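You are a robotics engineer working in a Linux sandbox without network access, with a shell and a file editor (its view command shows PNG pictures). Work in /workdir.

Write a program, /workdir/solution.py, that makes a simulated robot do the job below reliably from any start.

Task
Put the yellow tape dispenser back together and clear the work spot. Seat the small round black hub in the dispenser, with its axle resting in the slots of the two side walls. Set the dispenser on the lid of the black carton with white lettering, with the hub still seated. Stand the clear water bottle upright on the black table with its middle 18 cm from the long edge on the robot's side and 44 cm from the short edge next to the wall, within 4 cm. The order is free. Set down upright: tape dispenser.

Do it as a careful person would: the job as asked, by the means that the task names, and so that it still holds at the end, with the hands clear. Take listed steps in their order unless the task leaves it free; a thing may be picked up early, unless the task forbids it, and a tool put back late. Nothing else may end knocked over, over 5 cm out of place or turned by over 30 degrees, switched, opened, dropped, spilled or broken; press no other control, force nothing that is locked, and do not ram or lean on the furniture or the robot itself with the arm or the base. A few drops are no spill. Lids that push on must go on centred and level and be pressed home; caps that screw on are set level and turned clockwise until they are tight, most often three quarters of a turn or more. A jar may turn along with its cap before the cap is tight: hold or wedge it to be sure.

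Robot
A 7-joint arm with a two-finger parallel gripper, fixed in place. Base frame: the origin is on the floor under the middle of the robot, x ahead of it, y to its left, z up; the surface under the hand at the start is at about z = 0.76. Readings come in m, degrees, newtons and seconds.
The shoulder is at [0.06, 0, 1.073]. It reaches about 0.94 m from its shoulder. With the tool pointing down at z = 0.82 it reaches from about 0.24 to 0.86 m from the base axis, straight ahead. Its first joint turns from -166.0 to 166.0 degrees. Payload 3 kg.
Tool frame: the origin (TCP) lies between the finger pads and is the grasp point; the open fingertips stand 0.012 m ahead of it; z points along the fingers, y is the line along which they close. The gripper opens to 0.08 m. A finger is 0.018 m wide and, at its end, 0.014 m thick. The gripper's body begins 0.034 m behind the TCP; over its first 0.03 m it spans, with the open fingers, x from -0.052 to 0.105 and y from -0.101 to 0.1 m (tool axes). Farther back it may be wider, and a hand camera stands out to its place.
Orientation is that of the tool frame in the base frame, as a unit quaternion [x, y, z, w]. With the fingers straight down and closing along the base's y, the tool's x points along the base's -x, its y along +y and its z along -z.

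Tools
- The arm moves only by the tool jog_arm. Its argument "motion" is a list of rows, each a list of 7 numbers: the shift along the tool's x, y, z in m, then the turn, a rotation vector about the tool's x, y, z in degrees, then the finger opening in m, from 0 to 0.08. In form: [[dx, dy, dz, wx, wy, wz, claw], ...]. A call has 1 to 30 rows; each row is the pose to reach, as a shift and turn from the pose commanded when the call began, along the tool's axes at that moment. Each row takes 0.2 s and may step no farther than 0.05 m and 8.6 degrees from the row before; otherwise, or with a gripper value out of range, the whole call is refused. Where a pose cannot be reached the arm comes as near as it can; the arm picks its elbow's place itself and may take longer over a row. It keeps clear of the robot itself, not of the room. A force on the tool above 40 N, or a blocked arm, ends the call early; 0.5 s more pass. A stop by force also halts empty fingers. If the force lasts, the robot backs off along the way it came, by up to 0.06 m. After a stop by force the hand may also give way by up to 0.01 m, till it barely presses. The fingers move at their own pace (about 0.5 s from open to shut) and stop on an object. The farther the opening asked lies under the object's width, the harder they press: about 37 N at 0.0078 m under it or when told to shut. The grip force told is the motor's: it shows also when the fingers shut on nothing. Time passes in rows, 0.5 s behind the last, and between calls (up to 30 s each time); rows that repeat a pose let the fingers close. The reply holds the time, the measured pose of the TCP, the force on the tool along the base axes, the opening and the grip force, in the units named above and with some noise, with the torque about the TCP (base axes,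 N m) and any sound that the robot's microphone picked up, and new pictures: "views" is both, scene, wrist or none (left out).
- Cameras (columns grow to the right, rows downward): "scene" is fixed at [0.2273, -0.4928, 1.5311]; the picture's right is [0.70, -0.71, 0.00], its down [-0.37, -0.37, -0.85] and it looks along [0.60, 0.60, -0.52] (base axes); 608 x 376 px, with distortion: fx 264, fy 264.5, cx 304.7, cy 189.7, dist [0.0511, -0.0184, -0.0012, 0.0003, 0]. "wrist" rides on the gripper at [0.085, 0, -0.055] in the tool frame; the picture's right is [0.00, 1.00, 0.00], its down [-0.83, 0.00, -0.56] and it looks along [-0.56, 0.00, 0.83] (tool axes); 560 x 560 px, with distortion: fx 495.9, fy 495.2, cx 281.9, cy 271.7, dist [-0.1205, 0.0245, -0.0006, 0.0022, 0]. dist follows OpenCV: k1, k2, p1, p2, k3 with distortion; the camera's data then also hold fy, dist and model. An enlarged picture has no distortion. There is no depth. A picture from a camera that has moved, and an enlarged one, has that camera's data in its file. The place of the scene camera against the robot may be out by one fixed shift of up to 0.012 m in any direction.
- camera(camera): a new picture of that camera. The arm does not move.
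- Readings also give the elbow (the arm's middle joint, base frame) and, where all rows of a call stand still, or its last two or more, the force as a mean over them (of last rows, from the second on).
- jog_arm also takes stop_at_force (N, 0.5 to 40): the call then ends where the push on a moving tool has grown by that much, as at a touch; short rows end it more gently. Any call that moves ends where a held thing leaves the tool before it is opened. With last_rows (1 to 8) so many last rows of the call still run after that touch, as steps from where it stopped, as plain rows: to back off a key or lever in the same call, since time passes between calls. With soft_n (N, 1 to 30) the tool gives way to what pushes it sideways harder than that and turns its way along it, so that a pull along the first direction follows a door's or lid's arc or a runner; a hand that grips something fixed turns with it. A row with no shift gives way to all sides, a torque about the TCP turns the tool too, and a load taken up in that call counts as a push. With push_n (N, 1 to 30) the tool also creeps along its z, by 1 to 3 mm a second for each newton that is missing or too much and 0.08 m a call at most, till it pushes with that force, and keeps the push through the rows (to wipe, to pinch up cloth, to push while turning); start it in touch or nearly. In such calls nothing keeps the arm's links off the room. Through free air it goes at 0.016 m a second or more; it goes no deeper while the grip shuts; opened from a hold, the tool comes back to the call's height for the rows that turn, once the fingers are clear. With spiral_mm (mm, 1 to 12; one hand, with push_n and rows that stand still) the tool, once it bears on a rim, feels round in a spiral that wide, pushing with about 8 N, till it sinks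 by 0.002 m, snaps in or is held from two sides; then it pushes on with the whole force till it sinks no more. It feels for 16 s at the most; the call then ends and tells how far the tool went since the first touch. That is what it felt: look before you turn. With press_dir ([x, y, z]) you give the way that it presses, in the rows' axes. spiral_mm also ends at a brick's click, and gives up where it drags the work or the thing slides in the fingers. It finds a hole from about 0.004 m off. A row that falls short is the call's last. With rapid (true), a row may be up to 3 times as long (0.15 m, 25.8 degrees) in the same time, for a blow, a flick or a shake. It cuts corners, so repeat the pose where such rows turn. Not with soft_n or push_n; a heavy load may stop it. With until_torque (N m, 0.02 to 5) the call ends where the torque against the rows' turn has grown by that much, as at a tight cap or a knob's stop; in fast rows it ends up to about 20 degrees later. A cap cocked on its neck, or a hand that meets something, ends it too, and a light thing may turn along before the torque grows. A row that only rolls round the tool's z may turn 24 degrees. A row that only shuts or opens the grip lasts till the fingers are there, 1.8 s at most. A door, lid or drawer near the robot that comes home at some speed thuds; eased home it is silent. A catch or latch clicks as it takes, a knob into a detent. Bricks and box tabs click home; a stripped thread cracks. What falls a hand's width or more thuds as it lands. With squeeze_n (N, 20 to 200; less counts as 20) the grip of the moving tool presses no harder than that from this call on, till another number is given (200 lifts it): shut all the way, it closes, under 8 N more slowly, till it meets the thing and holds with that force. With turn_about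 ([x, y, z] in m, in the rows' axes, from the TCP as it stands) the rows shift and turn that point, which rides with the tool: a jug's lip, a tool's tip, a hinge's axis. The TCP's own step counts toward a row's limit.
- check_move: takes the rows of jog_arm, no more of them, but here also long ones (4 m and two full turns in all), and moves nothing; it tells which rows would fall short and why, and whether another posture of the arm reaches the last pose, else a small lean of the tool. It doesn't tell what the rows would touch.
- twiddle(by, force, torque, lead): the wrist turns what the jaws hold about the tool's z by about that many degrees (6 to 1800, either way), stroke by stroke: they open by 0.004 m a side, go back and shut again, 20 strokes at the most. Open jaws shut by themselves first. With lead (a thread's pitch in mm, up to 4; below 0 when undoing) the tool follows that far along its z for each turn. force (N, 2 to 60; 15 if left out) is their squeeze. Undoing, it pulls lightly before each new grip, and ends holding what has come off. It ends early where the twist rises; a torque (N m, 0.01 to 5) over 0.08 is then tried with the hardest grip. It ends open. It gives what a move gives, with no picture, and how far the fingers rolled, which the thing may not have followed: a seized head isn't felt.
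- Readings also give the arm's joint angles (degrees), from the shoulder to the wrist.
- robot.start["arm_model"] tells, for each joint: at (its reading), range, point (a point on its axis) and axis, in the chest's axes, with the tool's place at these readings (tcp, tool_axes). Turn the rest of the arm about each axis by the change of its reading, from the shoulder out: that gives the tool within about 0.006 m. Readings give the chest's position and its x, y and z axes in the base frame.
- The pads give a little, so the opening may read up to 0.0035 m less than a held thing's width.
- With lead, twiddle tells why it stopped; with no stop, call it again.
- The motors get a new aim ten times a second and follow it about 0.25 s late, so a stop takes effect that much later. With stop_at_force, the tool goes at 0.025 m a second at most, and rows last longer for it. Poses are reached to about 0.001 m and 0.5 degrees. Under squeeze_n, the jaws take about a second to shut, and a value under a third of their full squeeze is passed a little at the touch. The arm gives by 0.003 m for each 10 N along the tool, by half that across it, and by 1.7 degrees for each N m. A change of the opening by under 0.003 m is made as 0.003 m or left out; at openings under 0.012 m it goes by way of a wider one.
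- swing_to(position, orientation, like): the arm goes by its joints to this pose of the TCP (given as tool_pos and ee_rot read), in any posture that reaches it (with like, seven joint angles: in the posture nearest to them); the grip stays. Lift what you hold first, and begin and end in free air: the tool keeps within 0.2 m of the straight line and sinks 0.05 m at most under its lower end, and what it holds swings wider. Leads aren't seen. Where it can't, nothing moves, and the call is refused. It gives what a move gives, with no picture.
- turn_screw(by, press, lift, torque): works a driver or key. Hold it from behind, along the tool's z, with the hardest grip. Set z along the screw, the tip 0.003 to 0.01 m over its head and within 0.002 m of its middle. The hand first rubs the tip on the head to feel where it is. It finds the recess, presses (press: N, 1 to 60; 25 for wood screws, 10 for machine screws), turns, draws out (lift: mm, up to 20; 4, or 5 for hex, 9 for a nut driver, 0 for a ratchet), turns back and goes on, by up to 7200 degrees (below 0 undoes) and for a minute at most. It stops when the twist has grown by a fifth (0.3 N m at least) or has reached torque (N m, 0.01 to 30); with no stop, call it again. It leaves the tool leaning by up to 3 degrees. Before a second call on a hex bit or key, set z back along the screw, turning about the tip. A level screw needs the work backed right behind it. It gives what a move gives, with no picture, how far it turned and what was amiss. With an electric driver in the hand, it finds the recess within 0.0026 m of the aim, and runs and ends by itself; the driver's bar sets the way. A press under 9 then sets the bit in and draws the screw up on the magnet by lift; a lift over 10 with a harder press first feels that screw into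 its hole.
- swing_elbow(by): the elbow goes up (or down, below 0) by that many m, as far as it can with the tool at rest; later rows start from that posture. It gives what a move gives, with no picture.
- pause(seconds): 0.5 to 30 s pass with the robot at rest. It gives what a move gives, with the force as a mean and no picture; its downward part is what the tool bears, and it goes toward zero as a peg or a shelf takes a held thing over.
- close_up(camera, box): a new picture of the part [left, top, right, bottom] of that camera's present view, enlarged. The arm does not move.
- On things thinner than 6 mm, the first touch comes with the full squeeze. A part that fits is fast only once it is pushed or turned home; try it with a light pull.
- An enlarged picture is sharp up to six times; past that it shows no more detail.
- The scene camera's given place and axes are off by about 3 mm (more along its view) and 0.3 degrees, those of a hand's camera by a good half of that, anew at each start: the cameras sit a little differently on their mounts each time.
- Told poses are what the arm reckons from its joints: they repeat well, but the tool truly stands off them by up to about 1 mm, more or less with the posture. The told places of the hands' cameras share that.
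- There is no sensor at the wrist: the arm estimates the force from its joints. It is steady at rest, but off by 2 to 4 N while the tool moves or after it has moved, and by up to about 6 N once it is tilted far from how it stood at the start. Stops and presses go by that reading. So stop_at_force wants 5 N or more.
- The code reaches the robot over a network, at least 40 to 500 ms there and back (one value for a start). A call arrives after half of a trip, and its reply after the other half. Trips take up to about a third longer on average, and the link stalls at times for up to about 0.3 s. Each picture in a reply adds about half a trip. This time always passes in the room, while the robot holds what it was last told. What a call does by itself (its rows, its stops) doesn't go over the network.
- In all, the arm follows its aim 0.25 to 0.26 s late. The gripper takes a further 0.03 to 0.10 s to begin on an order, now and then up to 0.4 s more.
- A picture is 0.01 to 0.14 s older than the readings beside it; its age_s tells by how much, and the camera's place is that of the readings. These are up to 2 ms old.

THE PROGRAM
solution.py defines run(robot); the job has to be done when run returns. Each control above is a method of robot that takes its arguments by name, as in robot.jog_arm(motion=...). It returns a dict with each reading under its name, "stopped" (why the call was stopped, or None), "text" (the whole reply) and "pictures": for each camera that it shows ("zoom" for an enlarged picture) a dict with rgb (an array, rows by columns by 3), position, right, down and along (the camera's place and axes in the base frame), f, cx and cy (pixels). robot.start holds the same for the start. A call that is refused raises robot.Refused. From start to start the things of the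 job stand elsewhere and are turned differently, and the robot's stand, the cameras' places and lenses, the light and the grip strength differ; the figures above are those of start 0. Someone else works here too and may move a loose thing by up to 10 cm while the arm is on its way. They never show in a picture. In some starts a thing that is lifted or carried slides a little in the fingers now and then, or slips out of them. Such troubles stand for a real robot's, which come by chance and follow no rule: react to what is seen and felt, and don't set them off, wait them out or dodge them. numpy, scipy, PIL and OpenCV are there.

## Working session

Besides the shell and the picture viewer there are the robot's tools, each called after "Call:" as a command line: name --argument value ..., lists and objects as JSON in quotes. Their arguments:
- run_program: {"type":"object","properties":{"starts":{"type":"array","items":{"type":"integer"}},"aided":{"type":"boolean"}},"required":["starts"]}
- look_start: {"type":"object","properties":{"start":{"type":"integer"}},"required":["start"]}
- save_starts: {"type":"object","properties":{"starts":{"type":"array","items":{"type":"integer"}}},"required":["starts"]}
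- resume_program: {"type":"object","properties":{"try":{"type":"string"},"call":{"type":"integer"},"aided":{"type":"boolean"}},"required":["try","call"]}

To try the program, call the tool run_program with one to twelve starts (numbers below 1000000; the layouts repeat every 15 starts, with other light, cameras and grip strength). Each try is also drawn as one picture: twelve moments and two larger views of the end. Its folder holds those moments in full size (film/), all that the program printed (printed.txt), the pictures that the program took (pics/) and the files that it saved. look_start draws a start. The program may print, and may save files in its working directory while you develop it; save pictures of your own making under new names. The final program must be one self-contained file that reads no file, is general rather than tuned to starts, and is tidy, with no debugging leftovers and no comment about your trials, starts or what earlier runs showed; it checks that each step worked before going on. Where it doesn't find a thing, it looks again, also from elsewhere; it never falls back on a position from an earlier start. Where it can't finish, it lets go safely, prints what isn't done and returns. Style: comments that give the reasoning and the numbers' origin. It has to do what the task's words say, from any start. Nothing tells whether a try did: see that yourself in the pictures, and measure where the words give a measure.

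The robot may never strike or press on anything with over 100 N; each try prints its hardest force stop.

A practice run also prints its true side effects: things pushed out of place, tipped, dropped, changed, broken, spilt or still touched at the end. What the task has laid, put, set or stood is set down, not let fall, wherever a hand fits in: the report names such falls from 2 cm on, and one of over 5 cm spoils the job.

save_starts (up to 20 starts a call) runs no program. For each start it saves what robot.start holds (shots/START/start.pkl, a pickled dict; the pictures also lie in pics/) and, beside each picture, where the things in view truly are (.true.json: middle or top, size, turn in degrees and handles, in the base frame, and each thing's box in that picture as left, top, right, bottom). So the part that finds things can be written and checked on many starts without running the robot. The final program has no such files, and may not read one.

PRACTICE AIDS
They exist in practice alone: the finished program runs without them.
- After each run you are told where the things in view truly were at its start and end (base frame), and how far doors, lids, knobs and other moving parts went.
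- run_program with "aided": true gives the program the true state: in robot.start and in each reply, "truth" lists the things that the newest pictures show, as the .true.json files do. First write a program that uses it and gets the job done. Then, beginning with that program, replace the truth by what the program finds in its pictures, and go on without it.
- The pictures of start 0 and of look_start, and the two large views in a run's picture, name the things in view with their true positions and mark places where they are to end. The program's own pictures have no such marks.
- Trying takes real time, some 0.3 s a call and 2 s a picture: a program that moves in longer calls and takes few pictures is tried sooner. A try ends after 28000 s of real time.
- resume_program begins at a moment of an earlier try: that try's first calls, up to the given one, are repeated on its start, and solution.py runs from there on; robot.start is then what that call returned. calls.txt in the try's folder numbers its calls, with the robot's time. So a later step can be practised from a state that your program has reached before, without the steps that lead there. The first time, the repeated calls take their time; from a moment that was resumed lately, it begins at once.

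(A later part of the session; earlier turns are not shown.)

View /workdir/runs/060_start121/film.png

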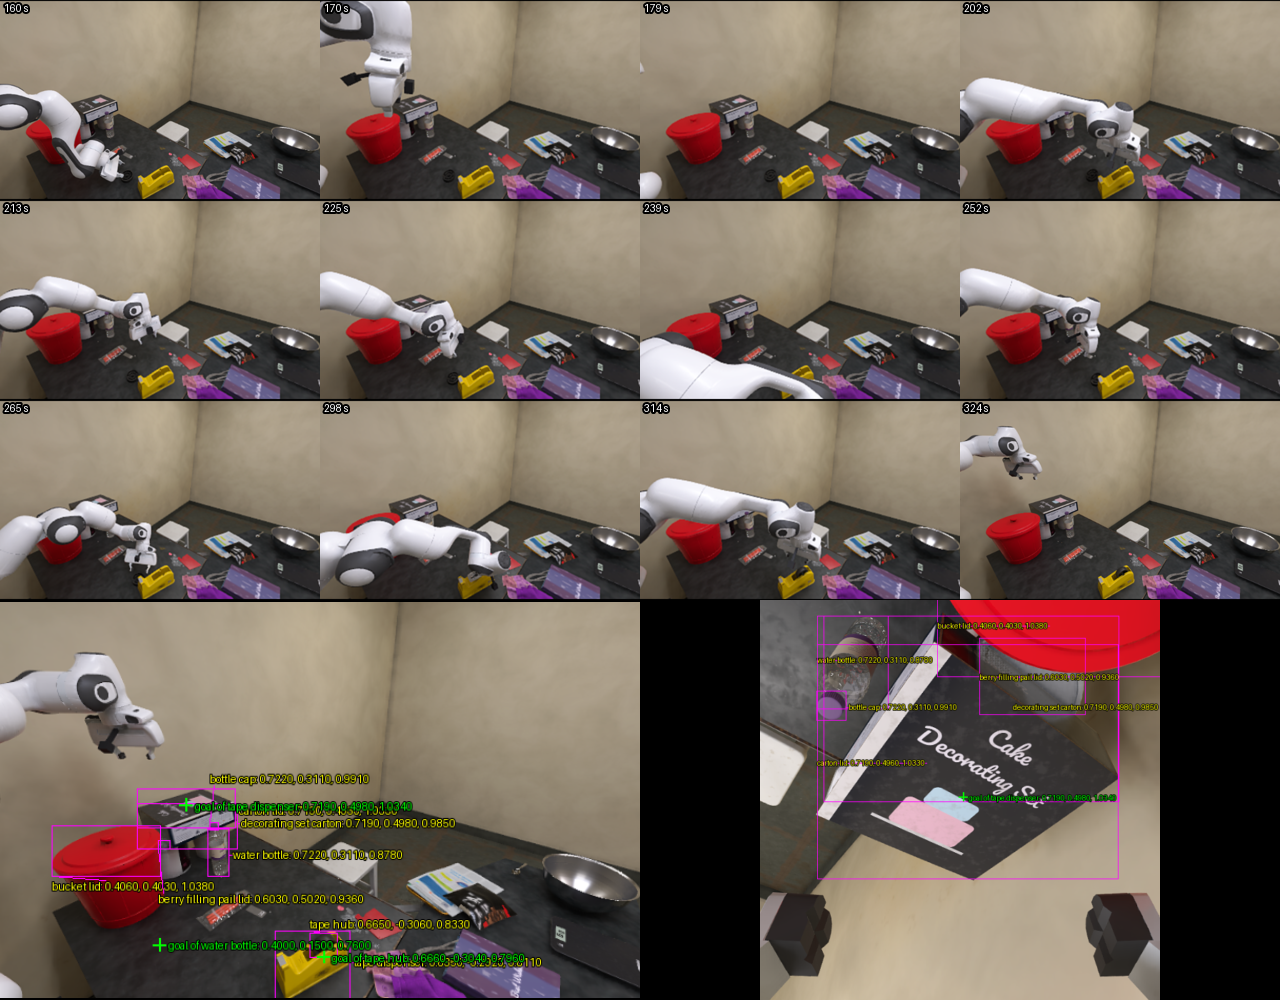

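```bash
cd /workdir; ls; ls dev; wc -l src/*.py; cat dev/build.sh; cat dev/mk.sh
```

```text
__pycache__
dev
pics
runs
shots
solution.py
src
src_bak_0050
src_bak_041
src_bak_042
src_bak_043pre
src_bak_047
src_bak_1739
start0
v
base.py
build.sh
debug.py
drop.sh
ex1.py
ex2.py
fithub.py
fitmodel.py
gaps.py
geo.py
hull.py
inject.py
inject2.py
inject3.py
kin.py
lib.py
mk.sh
mont.py
pk.py
plan.py
resume_run.py
side.py
slips.py
solution_042_debug.py
solution_043_debug.py
solution_047_final.py
t.py
t10.py
t11.py
t12.py
t13.py
t14.py
t15.py
t16.py
t17.py
t18.py
t19.py
t2.py
t20.py
t3.py
t4.py
t5.py
t6.py
t7.py
t8.py
t9.py
   97 src/10_geom.py
  520 src/20_vision.py
  298 src/30_arm.py
  722 src/40_job.py
 1637 total
#!/bin/bash
cd /workdir; cat src/*.py > solution.py; [ "$1" = final ] || cat dev/debug.py >> solution.py; python3 -m py_compile solution.py && wc -l solution.py
#!/bin/bash
# dev/mk.sh < snippet : debug build plus an own run()
cd /workdir; cat src/*.py dev/debug.py - > solution.py; python3 -m py_compile solution.py
```

```bash
cd /workdir; cat src/10_geom.py
```

```text
"""Seats the hub in the tape dispenser, sets the dispenser on the carton and stands the bottle at its place.

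Everything is found with the hand camera, by fitting measured outlines of the things to edges in the
pictures. The job is a loop of looking and doing the next thing that is missing, so the look that follows
a step also checks it, and a thing that has slipped or been moved is simply found and taken again.
Lengths are in metres and angles in degrees, in the robot's base frame unless another is named.
"""
from functools import partial
from itertools import product

import cv2
import numpy as np
from scipy.ndimage import map_coordinates
from scipy.spatial.transform import Rotation

MM = 0.001
X, Y, Z = np.eye(3)
TABLE_Z = 0.76          # height of the surface, as given with the robot
TABLE_WIDTH = 0.77      # measured, as are the sizes of the things below
BOTTLE_GOAL = (0.18, 0.44)  # from the near long edge and from the short edge at the wall


class Setback(Exception):
    """A step did not work; the job looks at the scene anew and goes on from what it finds."""


# ---------------------------------------------------------------- geometry

def unit(v):
    return v / (np.linalg.norm(v, axis=-1, keepdims=True) + 1e-12)


def turn(axis, degrees):
    return Rotation.from_rotvec(unit(np.asarray(axis, float)) * np.radians(degrees)).as_matrix()


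def heading(degrees):
    return turn(Z, degrees)[:, 0]


def bearing(v):
    return np.degrees(np.arctan2(v[1], v[0]))


def angle(a, b):
    return np.degrees(np.arccos(np.clip(unit(a) @ unit(b), -1, 1)))


def axes_from(z, x):
    """Right-handed axes with this z, and with x as near to the given one as it can be."""
    z = unit(z)
    x = unit(x - (x @ z) * z)
    return np.c_[x, np.cross(z, x), z]


def grid(*ranges):
    return np.stack(np.meshgrid(*ranges, indexing="ij"), -1).astype(float)


def ring(count):
    a = np.linspace(0, 2 * np.pi, count, endpoint=False)
    return np.c_[np.cos(a), np.sin(a), 0 * a]


class Pose:
    """A frame. Called with points in its own axes, it gives them in the outer ones."""

    def __init__(self, at, axes=np.eye(3)):
        self.at, self.axes = np.array(at, float), axes
        self.x, self.y, self.z = axes.T

    def __call__(self, points):
        return np.asarray(points) @ self.axes.T + self.at

    def __matmul__(self, inner):
        return Pose(self(inner.at), self.axes @ inner.axes)

    def local(self, points):
        return (points - self.at) @ self.axes

    def inverse(self):
        return Pose(-self.at @ self.axes, self.axes.T)

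    def shifted(self, shift):
        return Pose(self.at + shift, self.axes)

    def twisted(self, twist):
        """Shifted by twist[:3], and turned about its own origin by the vector twist[3:]."""
        return Pose(self.at + twist[:3], Rotation.from_rotvec(twist[3:]).as_matrix() @ self.axes)

    def twist_to(self, other):
        return np.r_[other.at - self.at, Rotation.from_matrix(other.axes @ self.axes.T).as_rotvec()]

    def near(self, other, metres, degrees):
        twist = self.twist_to(other)
        return np.linalg.norm(twist[:3]) < metres and np.degrees(np.linalg.norm(twist[3:])) < degrees
```

```bash
cd /workdir; cat src/20_vision.py
```

```text
# ---------------------------------------------------------------- pictures

# The colour measures are ratios or wide margins, so the light's cast does not matter.
CHANNELS = {
    "light": lambda r, g, b: (r + g + b) / 3,
    "grey": lambda r, g, b: np.log((r + g + b) / 3 + 8),
    "yellow": lambda r, g, b: np.clip(np.minimum(r, g) - 1.2 * b, 0, None),
    "pure yellow": lambda r, g, b: (np.minimum(r / 0.8, g / 0.6) - 2 * b) / (np.maximum(r / 0.8, g / 0.6) + 25),
    "purple": lambda r, g, b: np.clip(100 * np.log((np.minimum(r, b) + 8) / (np.maximum(g, 0.6 * r) + 8)), 0, 40),
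    "red": lambda r, g, b: np.log((r + 8) / (np.maximum(g, b) + 8)),
    "bluish": lambda r, g, b: np.log((b + 8) / ((r + g) / 2 + 8)),
    "coloured": lambda r, g, b: np.log((np.max([r, g, b], 0) + 8) / (np.min([r, g, b], 0) + 8)),
}
# Corners of a finger, from its pad outward and from the tip back to the gripper's body.
FINGER = MM * np.array([(x, y, z) for x in (-12, 12) for y, z in ((-1, 14), (17, 14), (-1, -34), (34, -34))])


class Picture:
    """A picture of the hand camera, with the parts that the fingers cover marked as hidden."""

    def __init__(self, data, tool, gap, mount_error):
        self.rgb = np.asarray(data["rgb"], np.float32)
        self.tool = tool
        self.camera = Pose(data["position"], np.c_[data["right"], data["down"], data["along"]])
        self.f = data["f"]
        self.lens = np.array([[self.f, 0, data["cx"]], [0, data.get("fy", self.f), data["cy"]], [0, 0, 1]])
        self.distortion = np.array(data.get("dist", np.zeros(5)), float)
        self.channels = {}
        self.correct(mount_error)
        self.hidden = np.pad(np.zeros(np.subtract(self.rgb.shape[:2], 4), np.uint8), 2, constant_values=1)
        for side in (1, -1):
            self.paint(self.hidden, tool((FINGER + gap / 2 * Y) * [1, side, 1]))

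    def correct(self, mount_error):
        """Moves the camera by a twist given in the tool's axes."""
        self.camera = self.camera.twisted((mount_error.reshape(2, 3) @ self.tool.axes.T).ravel())
        self.eye = self.camera.at

    def channel(self, name, blur=0.8):
        if (name, blur) not in self.channels:
            self.channels[name, blur] = CHANNELS[name](*cv2.split(cv2.GaussianBlur(self.rgb, (0, 0), blur)))
        return self.channels[name, blur]

    def pixels(self, points):
        local = self.camera.local(points)
        # The lens model holds only near the field of view; points beyond are kept outside the picture.
        x, y = np.moveaxis(np.clip(local[..., :2] / np.maximum(local[..., 2:], 1e-4), -0.9, 0.9), -1, 0)
        k1, k2, p1, p2, k3 = self.distortion
        r = x * x + y * y
        radial = 1 + r * (k1 + r * (k2 + r * k3))
        bent = np.stack([x * radial + 2 * p1 * x * y + p2 * (r + 2 * x * x),
                         y * radial + 2 * p2 * x * y + p1 * (r + 2 * y * y)], -1)
        return bent * np.diag(self.lens)[:2] + self.lens[:2, 2]

    def rays(self, pixels):
        flat = cv2.undistortPoints(np.reshape(pixels, (-1, 1, 2)).astype(float), self.lens, self.distortion)
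        return unit(np.insert(flat.reshape(np.shape(pixels)), 2, 1, -1) @ self.camera.axes.T)

    def on_plane(self, pixels, height):
        rays = self.rays(pixels)
        return self.eye + rays * (height - self.eye[2]) / np.minimum(rays[..., 2:], -0.05)

    def sample(self, image, points):
        """The image's values at these points in the room, and whether they are in view."""
        where = np.moveaxis(self.pixels(points)[..., ::-1], -1, 0)
        return map_coordinates(image, where, order=1), map_coordinates(self.hidden, where, order=0, cval=1) == 0

    def paint(self, mask, corners):
        """Fills the outline of a convex body into a mask of any resolution."""
        pixels = self.pixels(corners) * len(mask) / len(self.rgb)
        cv2.fillConvexPoly(mask, cv2.convexHull((16 * pixels).astype(np.int32)), 1, shift=4)

    def blobs(self, mask, least):
        """Pixel lists of a mask's connected parts, the largest first."""
        _, labels, stats, _ = cv2.connectedComponentsWithStats((mask & (self.hidden == 0)).astype(np.uint8))
        areas = stats[1:, cv2.CC_STAT_AREA]
        return [np.argwhere(labels == k + 1)[:, ::-1] for k in np.argsort(-areas)[:25] if areas[k] >= least]

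    def edges(self, model, points, normals, reach):
        """For each model point: the way along its normal to the strongest edge within reach,
        whether there is such an edge, and whether the point is in view."""
        steps = np.linspace(-1, 1, 25)[:, None] * (reach + 2.5 * self.pixel_size(points))
        profile, seen = self.sample(self.channel(model.channel), points + steps[..., None] * normals)
        slope = signed(profile[:-4] - profile[4:], model.falls) / (profile.mean(0) + 8)
        peak, each = slope.argmax(0), np.arange(len(points))
        inner = np.clip(peak, 1, len(slope) - 2)
        before, at, after = (slope[inner + k, each] for k in (-1, 0, 1))
        fraction = 0.5 * (before - after) / np.minimum(before - 2 * at + after, -1e-6)
        way = steps[inner + 2, each] + np.clip(fraction, -1, 1) * (steps[1] - steps[0])
        seen = seen.all(0)
        return way, seen & (peak == inner) & (at > model.contrast), seen

    def pixel_size(self, points):
        return np.linalg.norm(points - self.eye, axis=-1) / self.f


def signed(drop, falls):
    """An edge's strength, given whether its channel is to fall (1), rise (-1) or do either (0)."""
    return np.where(falls == 0, np.abs(drop), falls * drop)


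def outline(model, pose, picture):
    points, normals = model.edges(pose.local(picture.eye))
    return pose(points), normals @ pose.axes.T


def slack(xy=0.0, z=0.0, tilt=0.0, yaw=0.0):
    """How far a fit may stray from its first guess (metres and degrees, one sigma, base axes)."""
    return np.r_[xy, xy, z, np.radians([tilt, tilt, yaw])] + 1e-6


def fit(model, guess, pictures, loose, reaches, mount_loose=slack()):
    """Draws the model's outline onto the edges in the pictures (Gauss-Newton, with a search that
    narrows through the reaches, in mm). Gives the pose, the share of the outline in view that lies
    on an edge, and the error of the camera's mount, as far as that was left loose."""
    pose, mount = guess, np.zeros(6)
    stiffness = 1 / np.r_[loose, mount_loose] ** 2
    for reach in reaches:
        normal_matrix, pull = np.diag(stiffness), -stiffness * np.r_[guess.twist_to(pose), mount]
        hits = in_view = 0
        for picture in pictures:
            points, normals = outline(model, pose, picture)
            way, found, seen = picture.edges(model, points, normals, reach * MM)
            noise = 0.3 * MM + picture.pixel_size(points)
            weight = found / (noise ** 2 + (way * noise / (noise + reach * MM / 4)) ** 2 * 4)
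            rows = np.c_[normals, np.cross(points - pose.at, normals), -normals @ picture.tool.axes,
                         -np.cross(points - picture.eye, normals) @ picture.tool.axes]
            normal_matrix += rows.T @ (rows * weight[:, None])
            pull += rows.T @ (weight * way)
            hits, in_view = hits + (found & (np.abs(way) < 1.3 * noise)).sum(), in_view + seen.sum()
        step = np.linalg.solve(normal_matrix, pull)
        pose, mount = pose.twisted(step[:6]), mount + step[6:]
        for picture in pictures:
            picture.correct(step[6:])
    return pose, hits / max(in_view, 30), mount


def best_of(fits, least_share):
    """The pose of the fit with the largest share, or None if none has enough."""
    pose, share, *_ = max(fits, key=lambda result: result[1], default=(None, 0))
    return pose if share > least_share else None


def line_edges(corners, eye, spacing):
    """Points along straight edges (pairs of corners), with their normals across the line of sight."""
    counts = np.maximum(1, np.linalg.norm(corners[:, 1] - corners[:, 0], axis=1) // spacing).astype(int)
    share = np.concatenate([(np.arange(n) + 0.5) / n for n in counts])[:, None]
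    start, end = np.repeat(corners, counts, 0).swapaxes(0, 1)
    return start + share * (end - start), unit(np.cross(start - eye, end - eye))


def hull_edges(corners, eye, spacing):
    """The same for the outline of a convex body, with the normals pointing outward."""
    seen = (corners - eye) @ axes_from(corners.mean(0) - eye, np.array([0.3, 0.5, 0.8]))
    hull = cv2.convexHull(np.float32(seen[:, :2] / seen[:, 2:]), clockwise=True, returnPoints=False)
    return line_edges(corners[np.c_[hull, np.roll(hull, -1)]], eye, spacing)


# ---------------------------------------------------------------- the dispenser

def mirrored(points):
    return MM * np.array([(u, side * v, z) for u, v, z in points for side in (1, -1)])


class Dispenser:
    """Frame: origin under the middle of the base, x toward the cutter, z up. The shape was
    measured from outlines in many views: convex parts, each the hull of balls of 3 mm radius."""
    channel, falls, contrast = "yellow", 1, 0.2
    ROUNDING = 3 * MM
    WALL = MM * np.array([(u, side, z) for u, v, z in (
        (-95.3, 23.5, 57.8), (-88.5, 29.2, 69.4), (-81.6, 28.6, 75.6), (-69.4, 26.3, 81.7),
        (-54.9, 24.8, 84.1), (-35.7, 25.0, 82.2), (-14.8, 24.7, 79.0), (4.7, 24.9, 74.5),
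        (25.6, 26.3, 67.8), (-86.9, 32.1, 56.9)) for side in (v, 18)])
    PARTS = [
        WALL, WALL * [1, -1, 1],
        mirrored([(-103.7, 27.2, 5.7), (-96.6, 35.2, 5.1), (-91.6, 37.9, 5.4), (96.7, 37.9, 5.2),
                  (100.9, 35.5, 5.0)]),                                                      # foot
        mirrored([(-100.8, 25.0, 8.7), (-94.0, 31.9, 8.0), (-87.8, 34.5, 7.9), (97.4, 36.9, 8.7),
                  (100.1, 35.9, 7.6), (98.7, 28.3, 48.0), (-94.7, 25.5, 59.4), (-88.0, 31.4, 59.5),
                  (56.8, 28.4, 56.4), (25.3, 25.7, 67.8)]),                                  # body
        mirrored([(65.1, 27.4, 57.4), (96.0, 27.6, 50.3), (82.3, 16.7, 96.6), (93.9, 17.2, 93.9)]),
        mirrored([(83.8, 18.7, 95.6), (98.6, 19.3, 95.9), (86.0, 19.5, 102.1), (98.4, 19.4, 102.0)]),
    ]
    FOOT = mirrored([(-104, 41, 0), (104, 41, 0)])
    MIDDLE = 45 * MM * Z
    SEAT = MM * np.array([-33.4, 0, 72.5])      # middle of the hub with its axle down in the slots

    @classmethod
    def edges(cls, eye):
        sides = [hull_edges(part, eye, 3 * MM) for part in cls.PARTS]
        points, normals = (np.vstack(column) for column in zip(*sides))
        # A point is on the outline of the whole if it lies inside no part's cone of sight.
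        outer = np.all([((points - eye) @ faces.T).max(1) > -1e-6 for _, faces in sides], 0)
        return (points + cls.ROUNDING * normals)[outer], normals[outer]


def match_dispenser(picture, blob, resting):
    """Tries each resting pose on a yellow blob, sliding it until the centroids meet.
    Gives the poses with the overlap of their outlines, the best first."""
    shrink = 4
    in_view = picture.hidden[::shrink, ::shrink] == 0
    target = np.zeros(picture.hidden.shape, np.uint8)
    target[blob[:, 1], blob[:, 0]] = 1
    cv2.drawContours(target, cv2.findContours(target, cv2.RETR_EXTERNAL, cv2.CHAIN_APPROX_SIMPLE)[0], -1, 1, -1)
    target = (target[::shrink, ::shrink] > 0) & in_view
    matches = []
    for pose in resting:
        middle = pose(Dispenser.MIDDLE)
        aim = picture.on_plane(shrink * np.argwhere(target).mean(0)[::-1], middle[2])
        for _ in range(4):
            pose = pose.shifted(aim - middle)
            drawn = np.zeros(target.shape, np.uint8)
            for part in Dispenser.PARTS:
                picture.paint(drawn, pose(part))
            drawn = (drawn > 0) & in_view
            if not drawn.any():
                break
            middle = picture.on_plane(shrink * np.argwhere(drawn).mean(0)[::-1], middle[2])
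        matches.append(((drawn & target).sum() / (drawn | target).sum(), pose))
    return sorted(matches, key=lambda match: -match[0])


def spot_dispenser(pictures, heights):
    """The dispenser's pose on a surface at one of these heights, or None."""
    resting = [Pose(height * Z, turn(Z, yaw)) for height in heights for yaw in range(0, 360, 15)]
    blobs = []
    for picture in pictures:
        # Pale highlights cut through the yellow, so narrow gaps are closed.
        yellow = cv2.morphologyEx(np.uint8(picture.channel("pure yellow") > 0.3), cv2.MORPH_CLOSE, np.ones((17, 17)))
        blobs += [(picture, blob) for blob in picture.blobs(yellow > 0, 1200)[:2]]
    fits = [fit(Dispenser, guess, [picture], slack(xy=0.03, z=MM, yaw=20), (14, 10, 6, 4, 2, 2))
            for picture, blob in sorted(blobs, key=lambda pair: -len(pair[1]))[:3]
            for overlap, guess in match_dispenser(picture, blob, resting)[:5] if overlap > 0.6]
    return best_of(fits, 0.6)


# ---------------------------------------------------------------- the hub

class Hub:
    """Frame: origin in the middle, z along the axle."""
    RADIUS = 37.5 * MM
    BODY = np.vstack([ring(24) * 40 * MM + side * 15 * MM * Z for side in (1, -1)])
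    # Lying, it rests on one end of the axle and on the rim. After a fall it may also lie level, and lower.
    LYING_HEIGHT, LYING_TILT, LEVEL_HEIGHT = 21.2 * MM, 12.8, 6 * MM


class HubFace:
    """The circles on the face of the hub that is turned to the eye. For each: radius, height, number of
    points, and whether the picture gets darker (1) or lighter (-1) outward or may do either (0).
    Without that last, one circle passes for its neighbour."""
    channel, contrast = "light", 0.03

    def __init__(self, *circles):
        counts = [circle[2] for circle in circles]
        self.radius, self.height, _, self.falls = np.repeat(circles, counts, 0).T
        self.spokes = np.vstack([ring(count) for count in counts])

    def edges(self, eye):
        side = np.sign(eye[2])
        points = MM * (self.radius[:, None] * self.spokes + side * self.height[:, None] * Z)
        return points, side * unit(np.cross(np.cross(Z, self.spokes), eye - points))


# Both faces show the rim, a boss and the axle's end; only one has an inner ring as well.
HUB_CIRCLES = (36.9, 13.45, 72, 0), (32.95, 13.45, 72, -1), (7.1, 15.05, 24, 0), (2.85, 21.5, 12, 0)
PLAIN_FACE = HubFace(*HUB_CIRCLES)
RINGED_FACE = HubFace(*HUB_CIRCLES, (22.1, 9.45, 48, 1), (19.95, 9.45, 48, -1))


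def shifts_within(*spans):
    """Shifts up to these spans (mm) along x, y and z, closer together than the hub's circles."""
    return MM * grid(*(np.arange(-span, span + 0.1, 1.5) for span in spans)).reshape(-1, 3)


def face_fits(face, picture, guesses, shifts, loose):
    """The circles lie too close together for a fit to find them from afar, so each guess is first
    tried at each shift; the best few are then fitted."""
    tried = []
    for guess in guesses:
        points, normals = (column[::2] for column in outline(face, guess, picture))
        grey = picture.channel("grey", max(0.8, round(0.6 * MM / picture.pixel_size(guess.at), 1)))
        (inner, seen_in), (outer, seen_out) = (picture.sample(grey, points + shifts[:, None] + way * normals)
                                               for way in (-0.8 * MM, 0.8 * MM))
        score = (np.clip(signed(inner - outer, face.falls[::2]), -0.2, 0.2) * seen_in * seen_out).sum(1)
        tried.append((score.max(), guess.shifted(shifts[score.argmax()])))
    tried.sort(key=lambda pair: -pair[0])
    return [fit(face, guess, [picture], loose, (1.5, 1.2, 0.8, 0.6)) for _, guess in tried[:3]]


def match_hub(picture, guesses, shifts, loose, least_share):
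    """The hub's pose, or None. The plain face has fewer circles to tell it from other round things,
    so more of them have to fit."""
    return (best_of(face_fits(RINGED_FACE, picture, guesses, shifts, loose), least_share)
            or best_of(face_fits(PLAIN_FACE, picture, guesses, shifts, loose), least_share + 0.1))


def dark_discs(pictures, middle, span):
    """Places on the table, within span of the middle, that are darker over the hub's width than
    all round it; the darkest first."""
    cell = 3 * MM
    ground = grid(*(np.arange(m - span, m + span, cell) for m in middle[:2]), [TABLE_Z + 0.028])[:, :, 0]
    disc = cv2.getStructuringElement(cv2.MORPH_ELLIPSE, (21, 21)).astype(np.float32)
    around = np.round(ring(8)[:, :2] * 0.055 / cell).astype(int)
    total, count = np.zeros((2, *ground.shape[:2]))
    for picture in pictures:
        grey, seen = picture.sample(picture.channel("grey"), ground)
        colour = picture.sample(picture.channel("coloured"), ground)[0]
        inside, tint, whole = (cv2.filter2D(np.float32(image), -1, disc / disc.sum()) for image in (grey, colour, seen))
        smooth = cv2.blur(np.where(seen, grey, inside), (5, 5))
        # The second darkest side counts, as the hub's shadow or a neighbour may darken one.
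        darker = np.sort([np.roll(smooth, step, (0, 1)) for step in around], 0)[1] - inside
        total += np.where(whole > 0.97, np.minimum(darker, 0.6) * (tint < 0.3), 0)
        count += whole > 0.97
    score = np.float32(total / (count + 0.3))
    peaks = (score == cv2.dilate(score, disc.astype(np.uint8))) & (score > 0.08)
    return ground[peaks][np.argsort(-score[peaks])]


def spot_lying_hub(picture, place):
    """The pose of a hub that lies at about this place in a close picture, or None."""
    at = np.r_[place[:2], TABLE_Z + Hub.LYING_HEIGHT]
    guesses = [Pose(at, turn(heading(a), Hub.LYING_TILT)) for a in range(0, 360, 30)]
    guesses.append(Pose(np.r_[place[:2], TABLE_Z + Hub.LEVEL_HEIGHT]))
    return match_hub(picture, guesses, shifts_within(15, 15, 0), slack(xy=0.01, z=0.3 * MM, tilt=5), 0.6)


def spot_standing_hub(picture, place):
    """The same for a hub that stands on its rim, with a face turned more or less to the camera."""
    at = np.r_[place[:2], TABLE_Z + Hub.RADIUS]
    facing = bearing(picture.eye - at)
    guesses = [Pose(at, axes_from(heading(facing + a), Z)) for a in range(-55, 56, 5)]
    return match_hub(picture, guesses, shifts_within(21, 21, 0), slack(xy=0.01, z=0.5 * MM, tilt=1, yaw=5), 0.7)


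def spot_hub_in(picture, dispenser):
    """The pose of a hub between the dispenser's walls, or None. If its axle has missed the slots, it
    rests on the walls' tops, 9 to 18 mm higher. Either way no yellow shows through its upper half."""
    hide_dispenser(picture)
    seated = Pose(dispenser(Dispenser.SEAT), axes_from(dispenser.y, Z))
    on_walls = [seated.shifted(MM * (along * dispenser.x + 13.5 * Z)) for along in range(-30, 31, 12)]
    searches = ([seated], shifts_within(3, 0, 3)), (on_walls, shifts_within(6, 0, 4.5))
    upper_half = MM * grid((-12, 0, 12), [0], (14, 22, 30)).reshape(-1, 3) @ dispenser.axes.T
    fits = [(hub, share) for face, (guesses, shifts) in product((RINGED_FACE, PLAIN_FACE), searches)
            for hub, share, _ in face_fits(face, picture, guesses, shifts @ dispenser.axes.T, slack(MM, MM, 2, 2))
            if picture.sample(picture.hidden, hub.at + upper_half)[1].mean() > 0.8]
    return best_of(fits, 0.6)


def hide_dispenser(picture):
    """Only bright yellow is hidden, with its pale highlights: the hub mirrors the walls in a dim yellow."""
    yellow = cv2.morphologyEx(np.uint8(picture.channel("yellow") > 35), cv2.MORPH_CLOSE, np.ones((13, 13)))
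    picture.hidden |= cv2.dilate(yellow, np.ones((3, 3)))


# ---------------------------------------------------------------- the carton

def rectangle(x0, x1, y0, y1):
    corners = MM * np.array([(x0, y0, 0), (x1, y0, 0), (x1, y1, 0), (x0, y1, 0)])
    return np.stack([corners, np.roll(corners, -1, 0)], 1)


class Lid:
    """Frame: origin in the middle of the carton's lid, x from the lettering to the printed cake.
    The lid is black but for the lettering, the cake's two tiers and a white strip along one edge."""
    channel, falls, contrast = "light", 0, 0.08
    HALF = np.array([0.145, 0.1375])
    CAKE_MIDDLE, CAKE_AREA = 56 * MM * X, 8900 * MM ** 2
    LINES = np.vstack([rectangle(-145, 145, -137.5, 137.5), rectangle(-145, 145, -137.5, -118)[2:3],
                       rectangle(35, 93, -55, 55)[::2], rectangle(0, 35, -36, 36)[[0, 2, 3]],
                       rectangle(93, 99, -77, 77)[1:2]])
    # Points that are bright (1) or dark (0): the tiers, the strip, and the black beside each.
    PATCHES = [(MM * grid(x, y, [0]).reshape(-1, 3), value) for x, y, value in (
        ((10, 25), (-25, 0, 25), 1), ((45, 65, 85), (-45, 0, 45), 1), (range(-120, 121, 40), (-128,), 1),
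        ((-15, 15), (-90, -55, 55, 90), 0), ((50, 75, 120), (-95, 95), 0), (range(-120, 121, 40), (-106, 112), 0))]

    @classmethod
    def edges(cls, eye):
        return line_edges(cls.LINES, eye, 6 * MM)


def lid_guesses(picture):
    """Takes each bright blob for the cake: its size then tells about how far away it is, and the
    rest of the print, tried at each heading, tells whether it is the cake."""
    for level in (120, 170):
        bright = np.float32(picture.channel("light") > level)
        for blob in picture.blobs(cv2.morphologyEx(bright, cv2.MORPH_OPEN, np.ones((7, 7))) > 0, 800):
            shape = picture.on_plane(cv2.convexHull(blob.astype(np.int32))[:, 0], picture.eye[2] - 1)
            moments = cv2.moments(np.float32(shape[:, :2]))
            area = max(moments["m00"], 1e-6)
            to_cake = np.r_[np.array([moments["m10"], moments["m01"]]) / area - picture.eye[:2], -1]
            for scale in (0.94, 0.97, 1, 1.03, 1.06):
                cake = picture.eye + scale * np.sqrt(Lid.CAKE_AREA / area) * to_cake
                if TABLE_Z < cake[2] < TABLE_Z + 0.45:
                    guesses = [Pose(cake, turn(Z, a)) @ Pose(-Lid.CAKE_MIDDLE) for a in range(0, 360, 4)]
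                    agree = 0
                    for patch, value in Lid.PATCHES:
                        got, seen = picture.sample(bright, np.array([guess(patch) for guess in guesses]))
                        agree += np.where(seen, np.abs(got - value) < 0.5, 0.5).mean(1) / len(Lid.PATCHES)
                    if agree.max() > 0.75:
                        yield guesses[np.flatnonzero(agree == agree.max())[(agree == agree.max()).sum() // 2]]


def spot_lid(pictures):
    """The lid's pose, or None."""
    fits = [fit(Lid, guess, [picture], slack(xy=0.03, z=0.03, yaw=8), (12, 10, 8, 5, 3, 2, 2))
            for picture in pictures for guess in lid_guesses(picture)]
    return best_of(fits, 0.7)


# ---------------------------------------------------------------- the bottle

class Bottle:
    """The bottle is clear, so it is known by its purple cap and the purple band on its label.
    Frame: origin in the middle of the cap, z up the bottle."""
    channel, falls, contrast = "purple", 1, 0.3
    RADIUS, TO_BAND, TO_FOOT = 30 * MM, 143 * MM, 232 * MM
    CAP = np.vstack([ring(40) * 15.4 * MM + side * 6.6 * MM * Z for side in (1, -1)])

    @classmethod
    def edges(cls, eye):
        points, normals = hull_edges(cls.CAP, eye, 2 * MM)
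        shown = (eye[2] > 0) | (normals[:, 2] > -0.7)   # from the foot's side, the neck hides the far rim
        return points[shown], normals[shown]


def spot_bottle(pictures):
    """Takes each purple blob for the cap of a standing bottle and, with another blob as the band,
    of a lying one. The cap's size in the picture fits only the true one. Gives the pose, or None."""
    fits = []
    for picture in pictures:
        spots = [blob.mean(0) for blob in picture.blobs(picture.channel("purple") > 17, 80)[:6]]
        low = [picture.on_plane(spot, TABLE_Z + Bottle.RADIUS) for spot in spots]
        guesses = [Pose(picture.on_plane(spot, TABLE_Z + Bottle.TO_FOOT)) for spot in spots]
        guesses += [Pose(cap, axes_from(cap - band, Z)) for cap in low for band in low
                    if abs(np.linalg.norm(cap - band) - Bottle.TO_BAND) < 0.03]
        fits += [fit(Bottle, guess, [picture], slack(xy=5 * MM, z=0.5 * MM), (3, 2, 1)) for guess in guesses]
    return best_of(fits, 0.7)


# ---------------------------------------------------------------- bucket and table

BUCKET_RADIUS, BUCKET_RIM, BUCKET_TOP = 0.145, TABLE_Z + 0.265, TABLE_Z + 0.30
CELL = 4 * MM
GROUND = grid(np.arange(-0.3, 1.2, CELL), np.arange(-1.1, 1.1, CELL), [TABLE_Z])[:, :, 0]


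def steps_in(pictures, name, height, least):
    """Lays one channel of the pictures onto a level plane. Gives the points where it steps by more
    than least from cell to cell, and the way in which it rises. Edges at other heights fall
    apart between the pictures, edges at this height add up."""
    points, rises = [], []
    for picture in pictures:
        values, seen = picture.sample(picture.channel(name), GROUND + (height - TABLE_Z) * Z)
        slope = np.stack(np.gradient(np.where(seen, values, np.nan)), -1)
        steep = np.linalg.norm(slope, axis=-1) > least
        points.append(GROUND[steep][:, :2])
        rises.append(unit(slope[steep]))
    return np.vstack(points), np.vstack(rises)


def spot_bucket(pictures):
    """The middle of the red bucket: the point that its rim's edges face from a radius away."""
    points, rises = steps_in(pictures, "red", BUCKET_RIM, 0.3)
    bins = [np.r_[line, np.inf] - CELL / 2 for line in (GROUND[:, 0, 0], GROUND[0, :, 1])]
    votes = cv2.GaussianBlur(np.histogram2d(*(points + BUCKET_RADIUS * rises).T, bins)[0], (0, 0), 3)
    return GROUND[np.unravel_index(votes.argmax(), votes.shape)] if votes.max() > 1.5 else None


def spot_near_edge(pictures):
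    """The table is a shade bluer than floor and walls. Of all pairs of lines a table's width apart,
    its long edges are the one where that shade sets in and ends. Gives a frame on the near edge,
    with x across the table."""
    points, rises = steps_in(pictures, "bluish", TABLE_Z, 0.02)
    best, width = (0, None), round(TABLE_WIDTH / CELL)
    for degrees in np.arange(-90, 90, 0.4):
        across = heading(degrees)[:2]
        along = rises @ across
        votes = np.bincount(np.clip(points @ across / CELL + 0.5, 0, 400).astype(int),
                            np.sign(along) * (np.abs(along) > 0.9), 401)
        votes = np.convolve(votes, (0.5, 1, 0.5), "same")
        score = votes[25:150] - np.convolve(votes, (1, 1, 1), "same")[25 + width:150 + width] / 3
        if score.max() > best[0]:
            best = score.max(), Pose(TABLE_Z * Z + (25 + score.argmax()) * CELL * heading(degrees), turn(Z, degrees))
    return best[1] if best[0] > 300 else None


def spot_wall_end(pictures, edge):
    """Follows a band just inside the near edge to where the dark table gives way to the bright,
    warm wall. Gives the y of that end in the edge's frame, or None."""
    ys = np.arange(-1.2, 1.2, 2 * MM)
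    band = edge(grid(np.arange(0.01, 0.07, 0.005), ys, [0])[:, :, 0])
    best = (3, None)
    for side in (1, -1):
        votes = 0
        for picture in pictures:
            (inner, seen_in), (outer, seen_out) = (
                picture.sample(picture.channel("bluish"), band + way * side * 6 * MM * edge.y) for way in (-1, 1))
            dark, bright = (picture.sample(picture.channel("grey"), band + way * side * 6 * MM * edge.y)[0]
                            for way in (-1, 1))
            plain = picture.sample(picture.channel("red"), band + side * 6 * MM * edge.y)[0] < 0.35
            votes = votes + (seen_in & seen_out & plain & (inner - outer > 0.1) & (bright - dark > 0.15)).sum(0)
        votes = np.convolve(votes * (side * ys > 0), np.ones(5) / 5, "same")
        if votes.max() > best[0]:
            best = votes.max(), ys[votes > 0.9 * votes.max()].mean()
    return best[1]


def bare_ground(pictures):
    """For each cell of GROUND, how far it is to anything that lies on the table. A cell is bare if
    some picture shows it grey and even; things hide other cells from each side, but always their own."""
    bare = np.zeros(GROUND.shape[:2], bool)
    for picture in pictures:
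        grey = picture.channel("grey")
        even = np.abs(grey - np.log(cv2.medianBlur(np.uint8(picture.rgb.mean(2)), 21) + 8.0)) < 0.25
        plain = even & (picture.channel("coloured") < 0.35) & (grey < np.log(190))
        value, seen = picture.sample(cv2.erode(np.float32(plain), np.ones((5, 5))), GROUND)
        bare |= seen & (value > 0.5)
    return cv2.distanceTransform(bare.astype(np.uint8), cv2.DIST_L2, 5) * CELL
```

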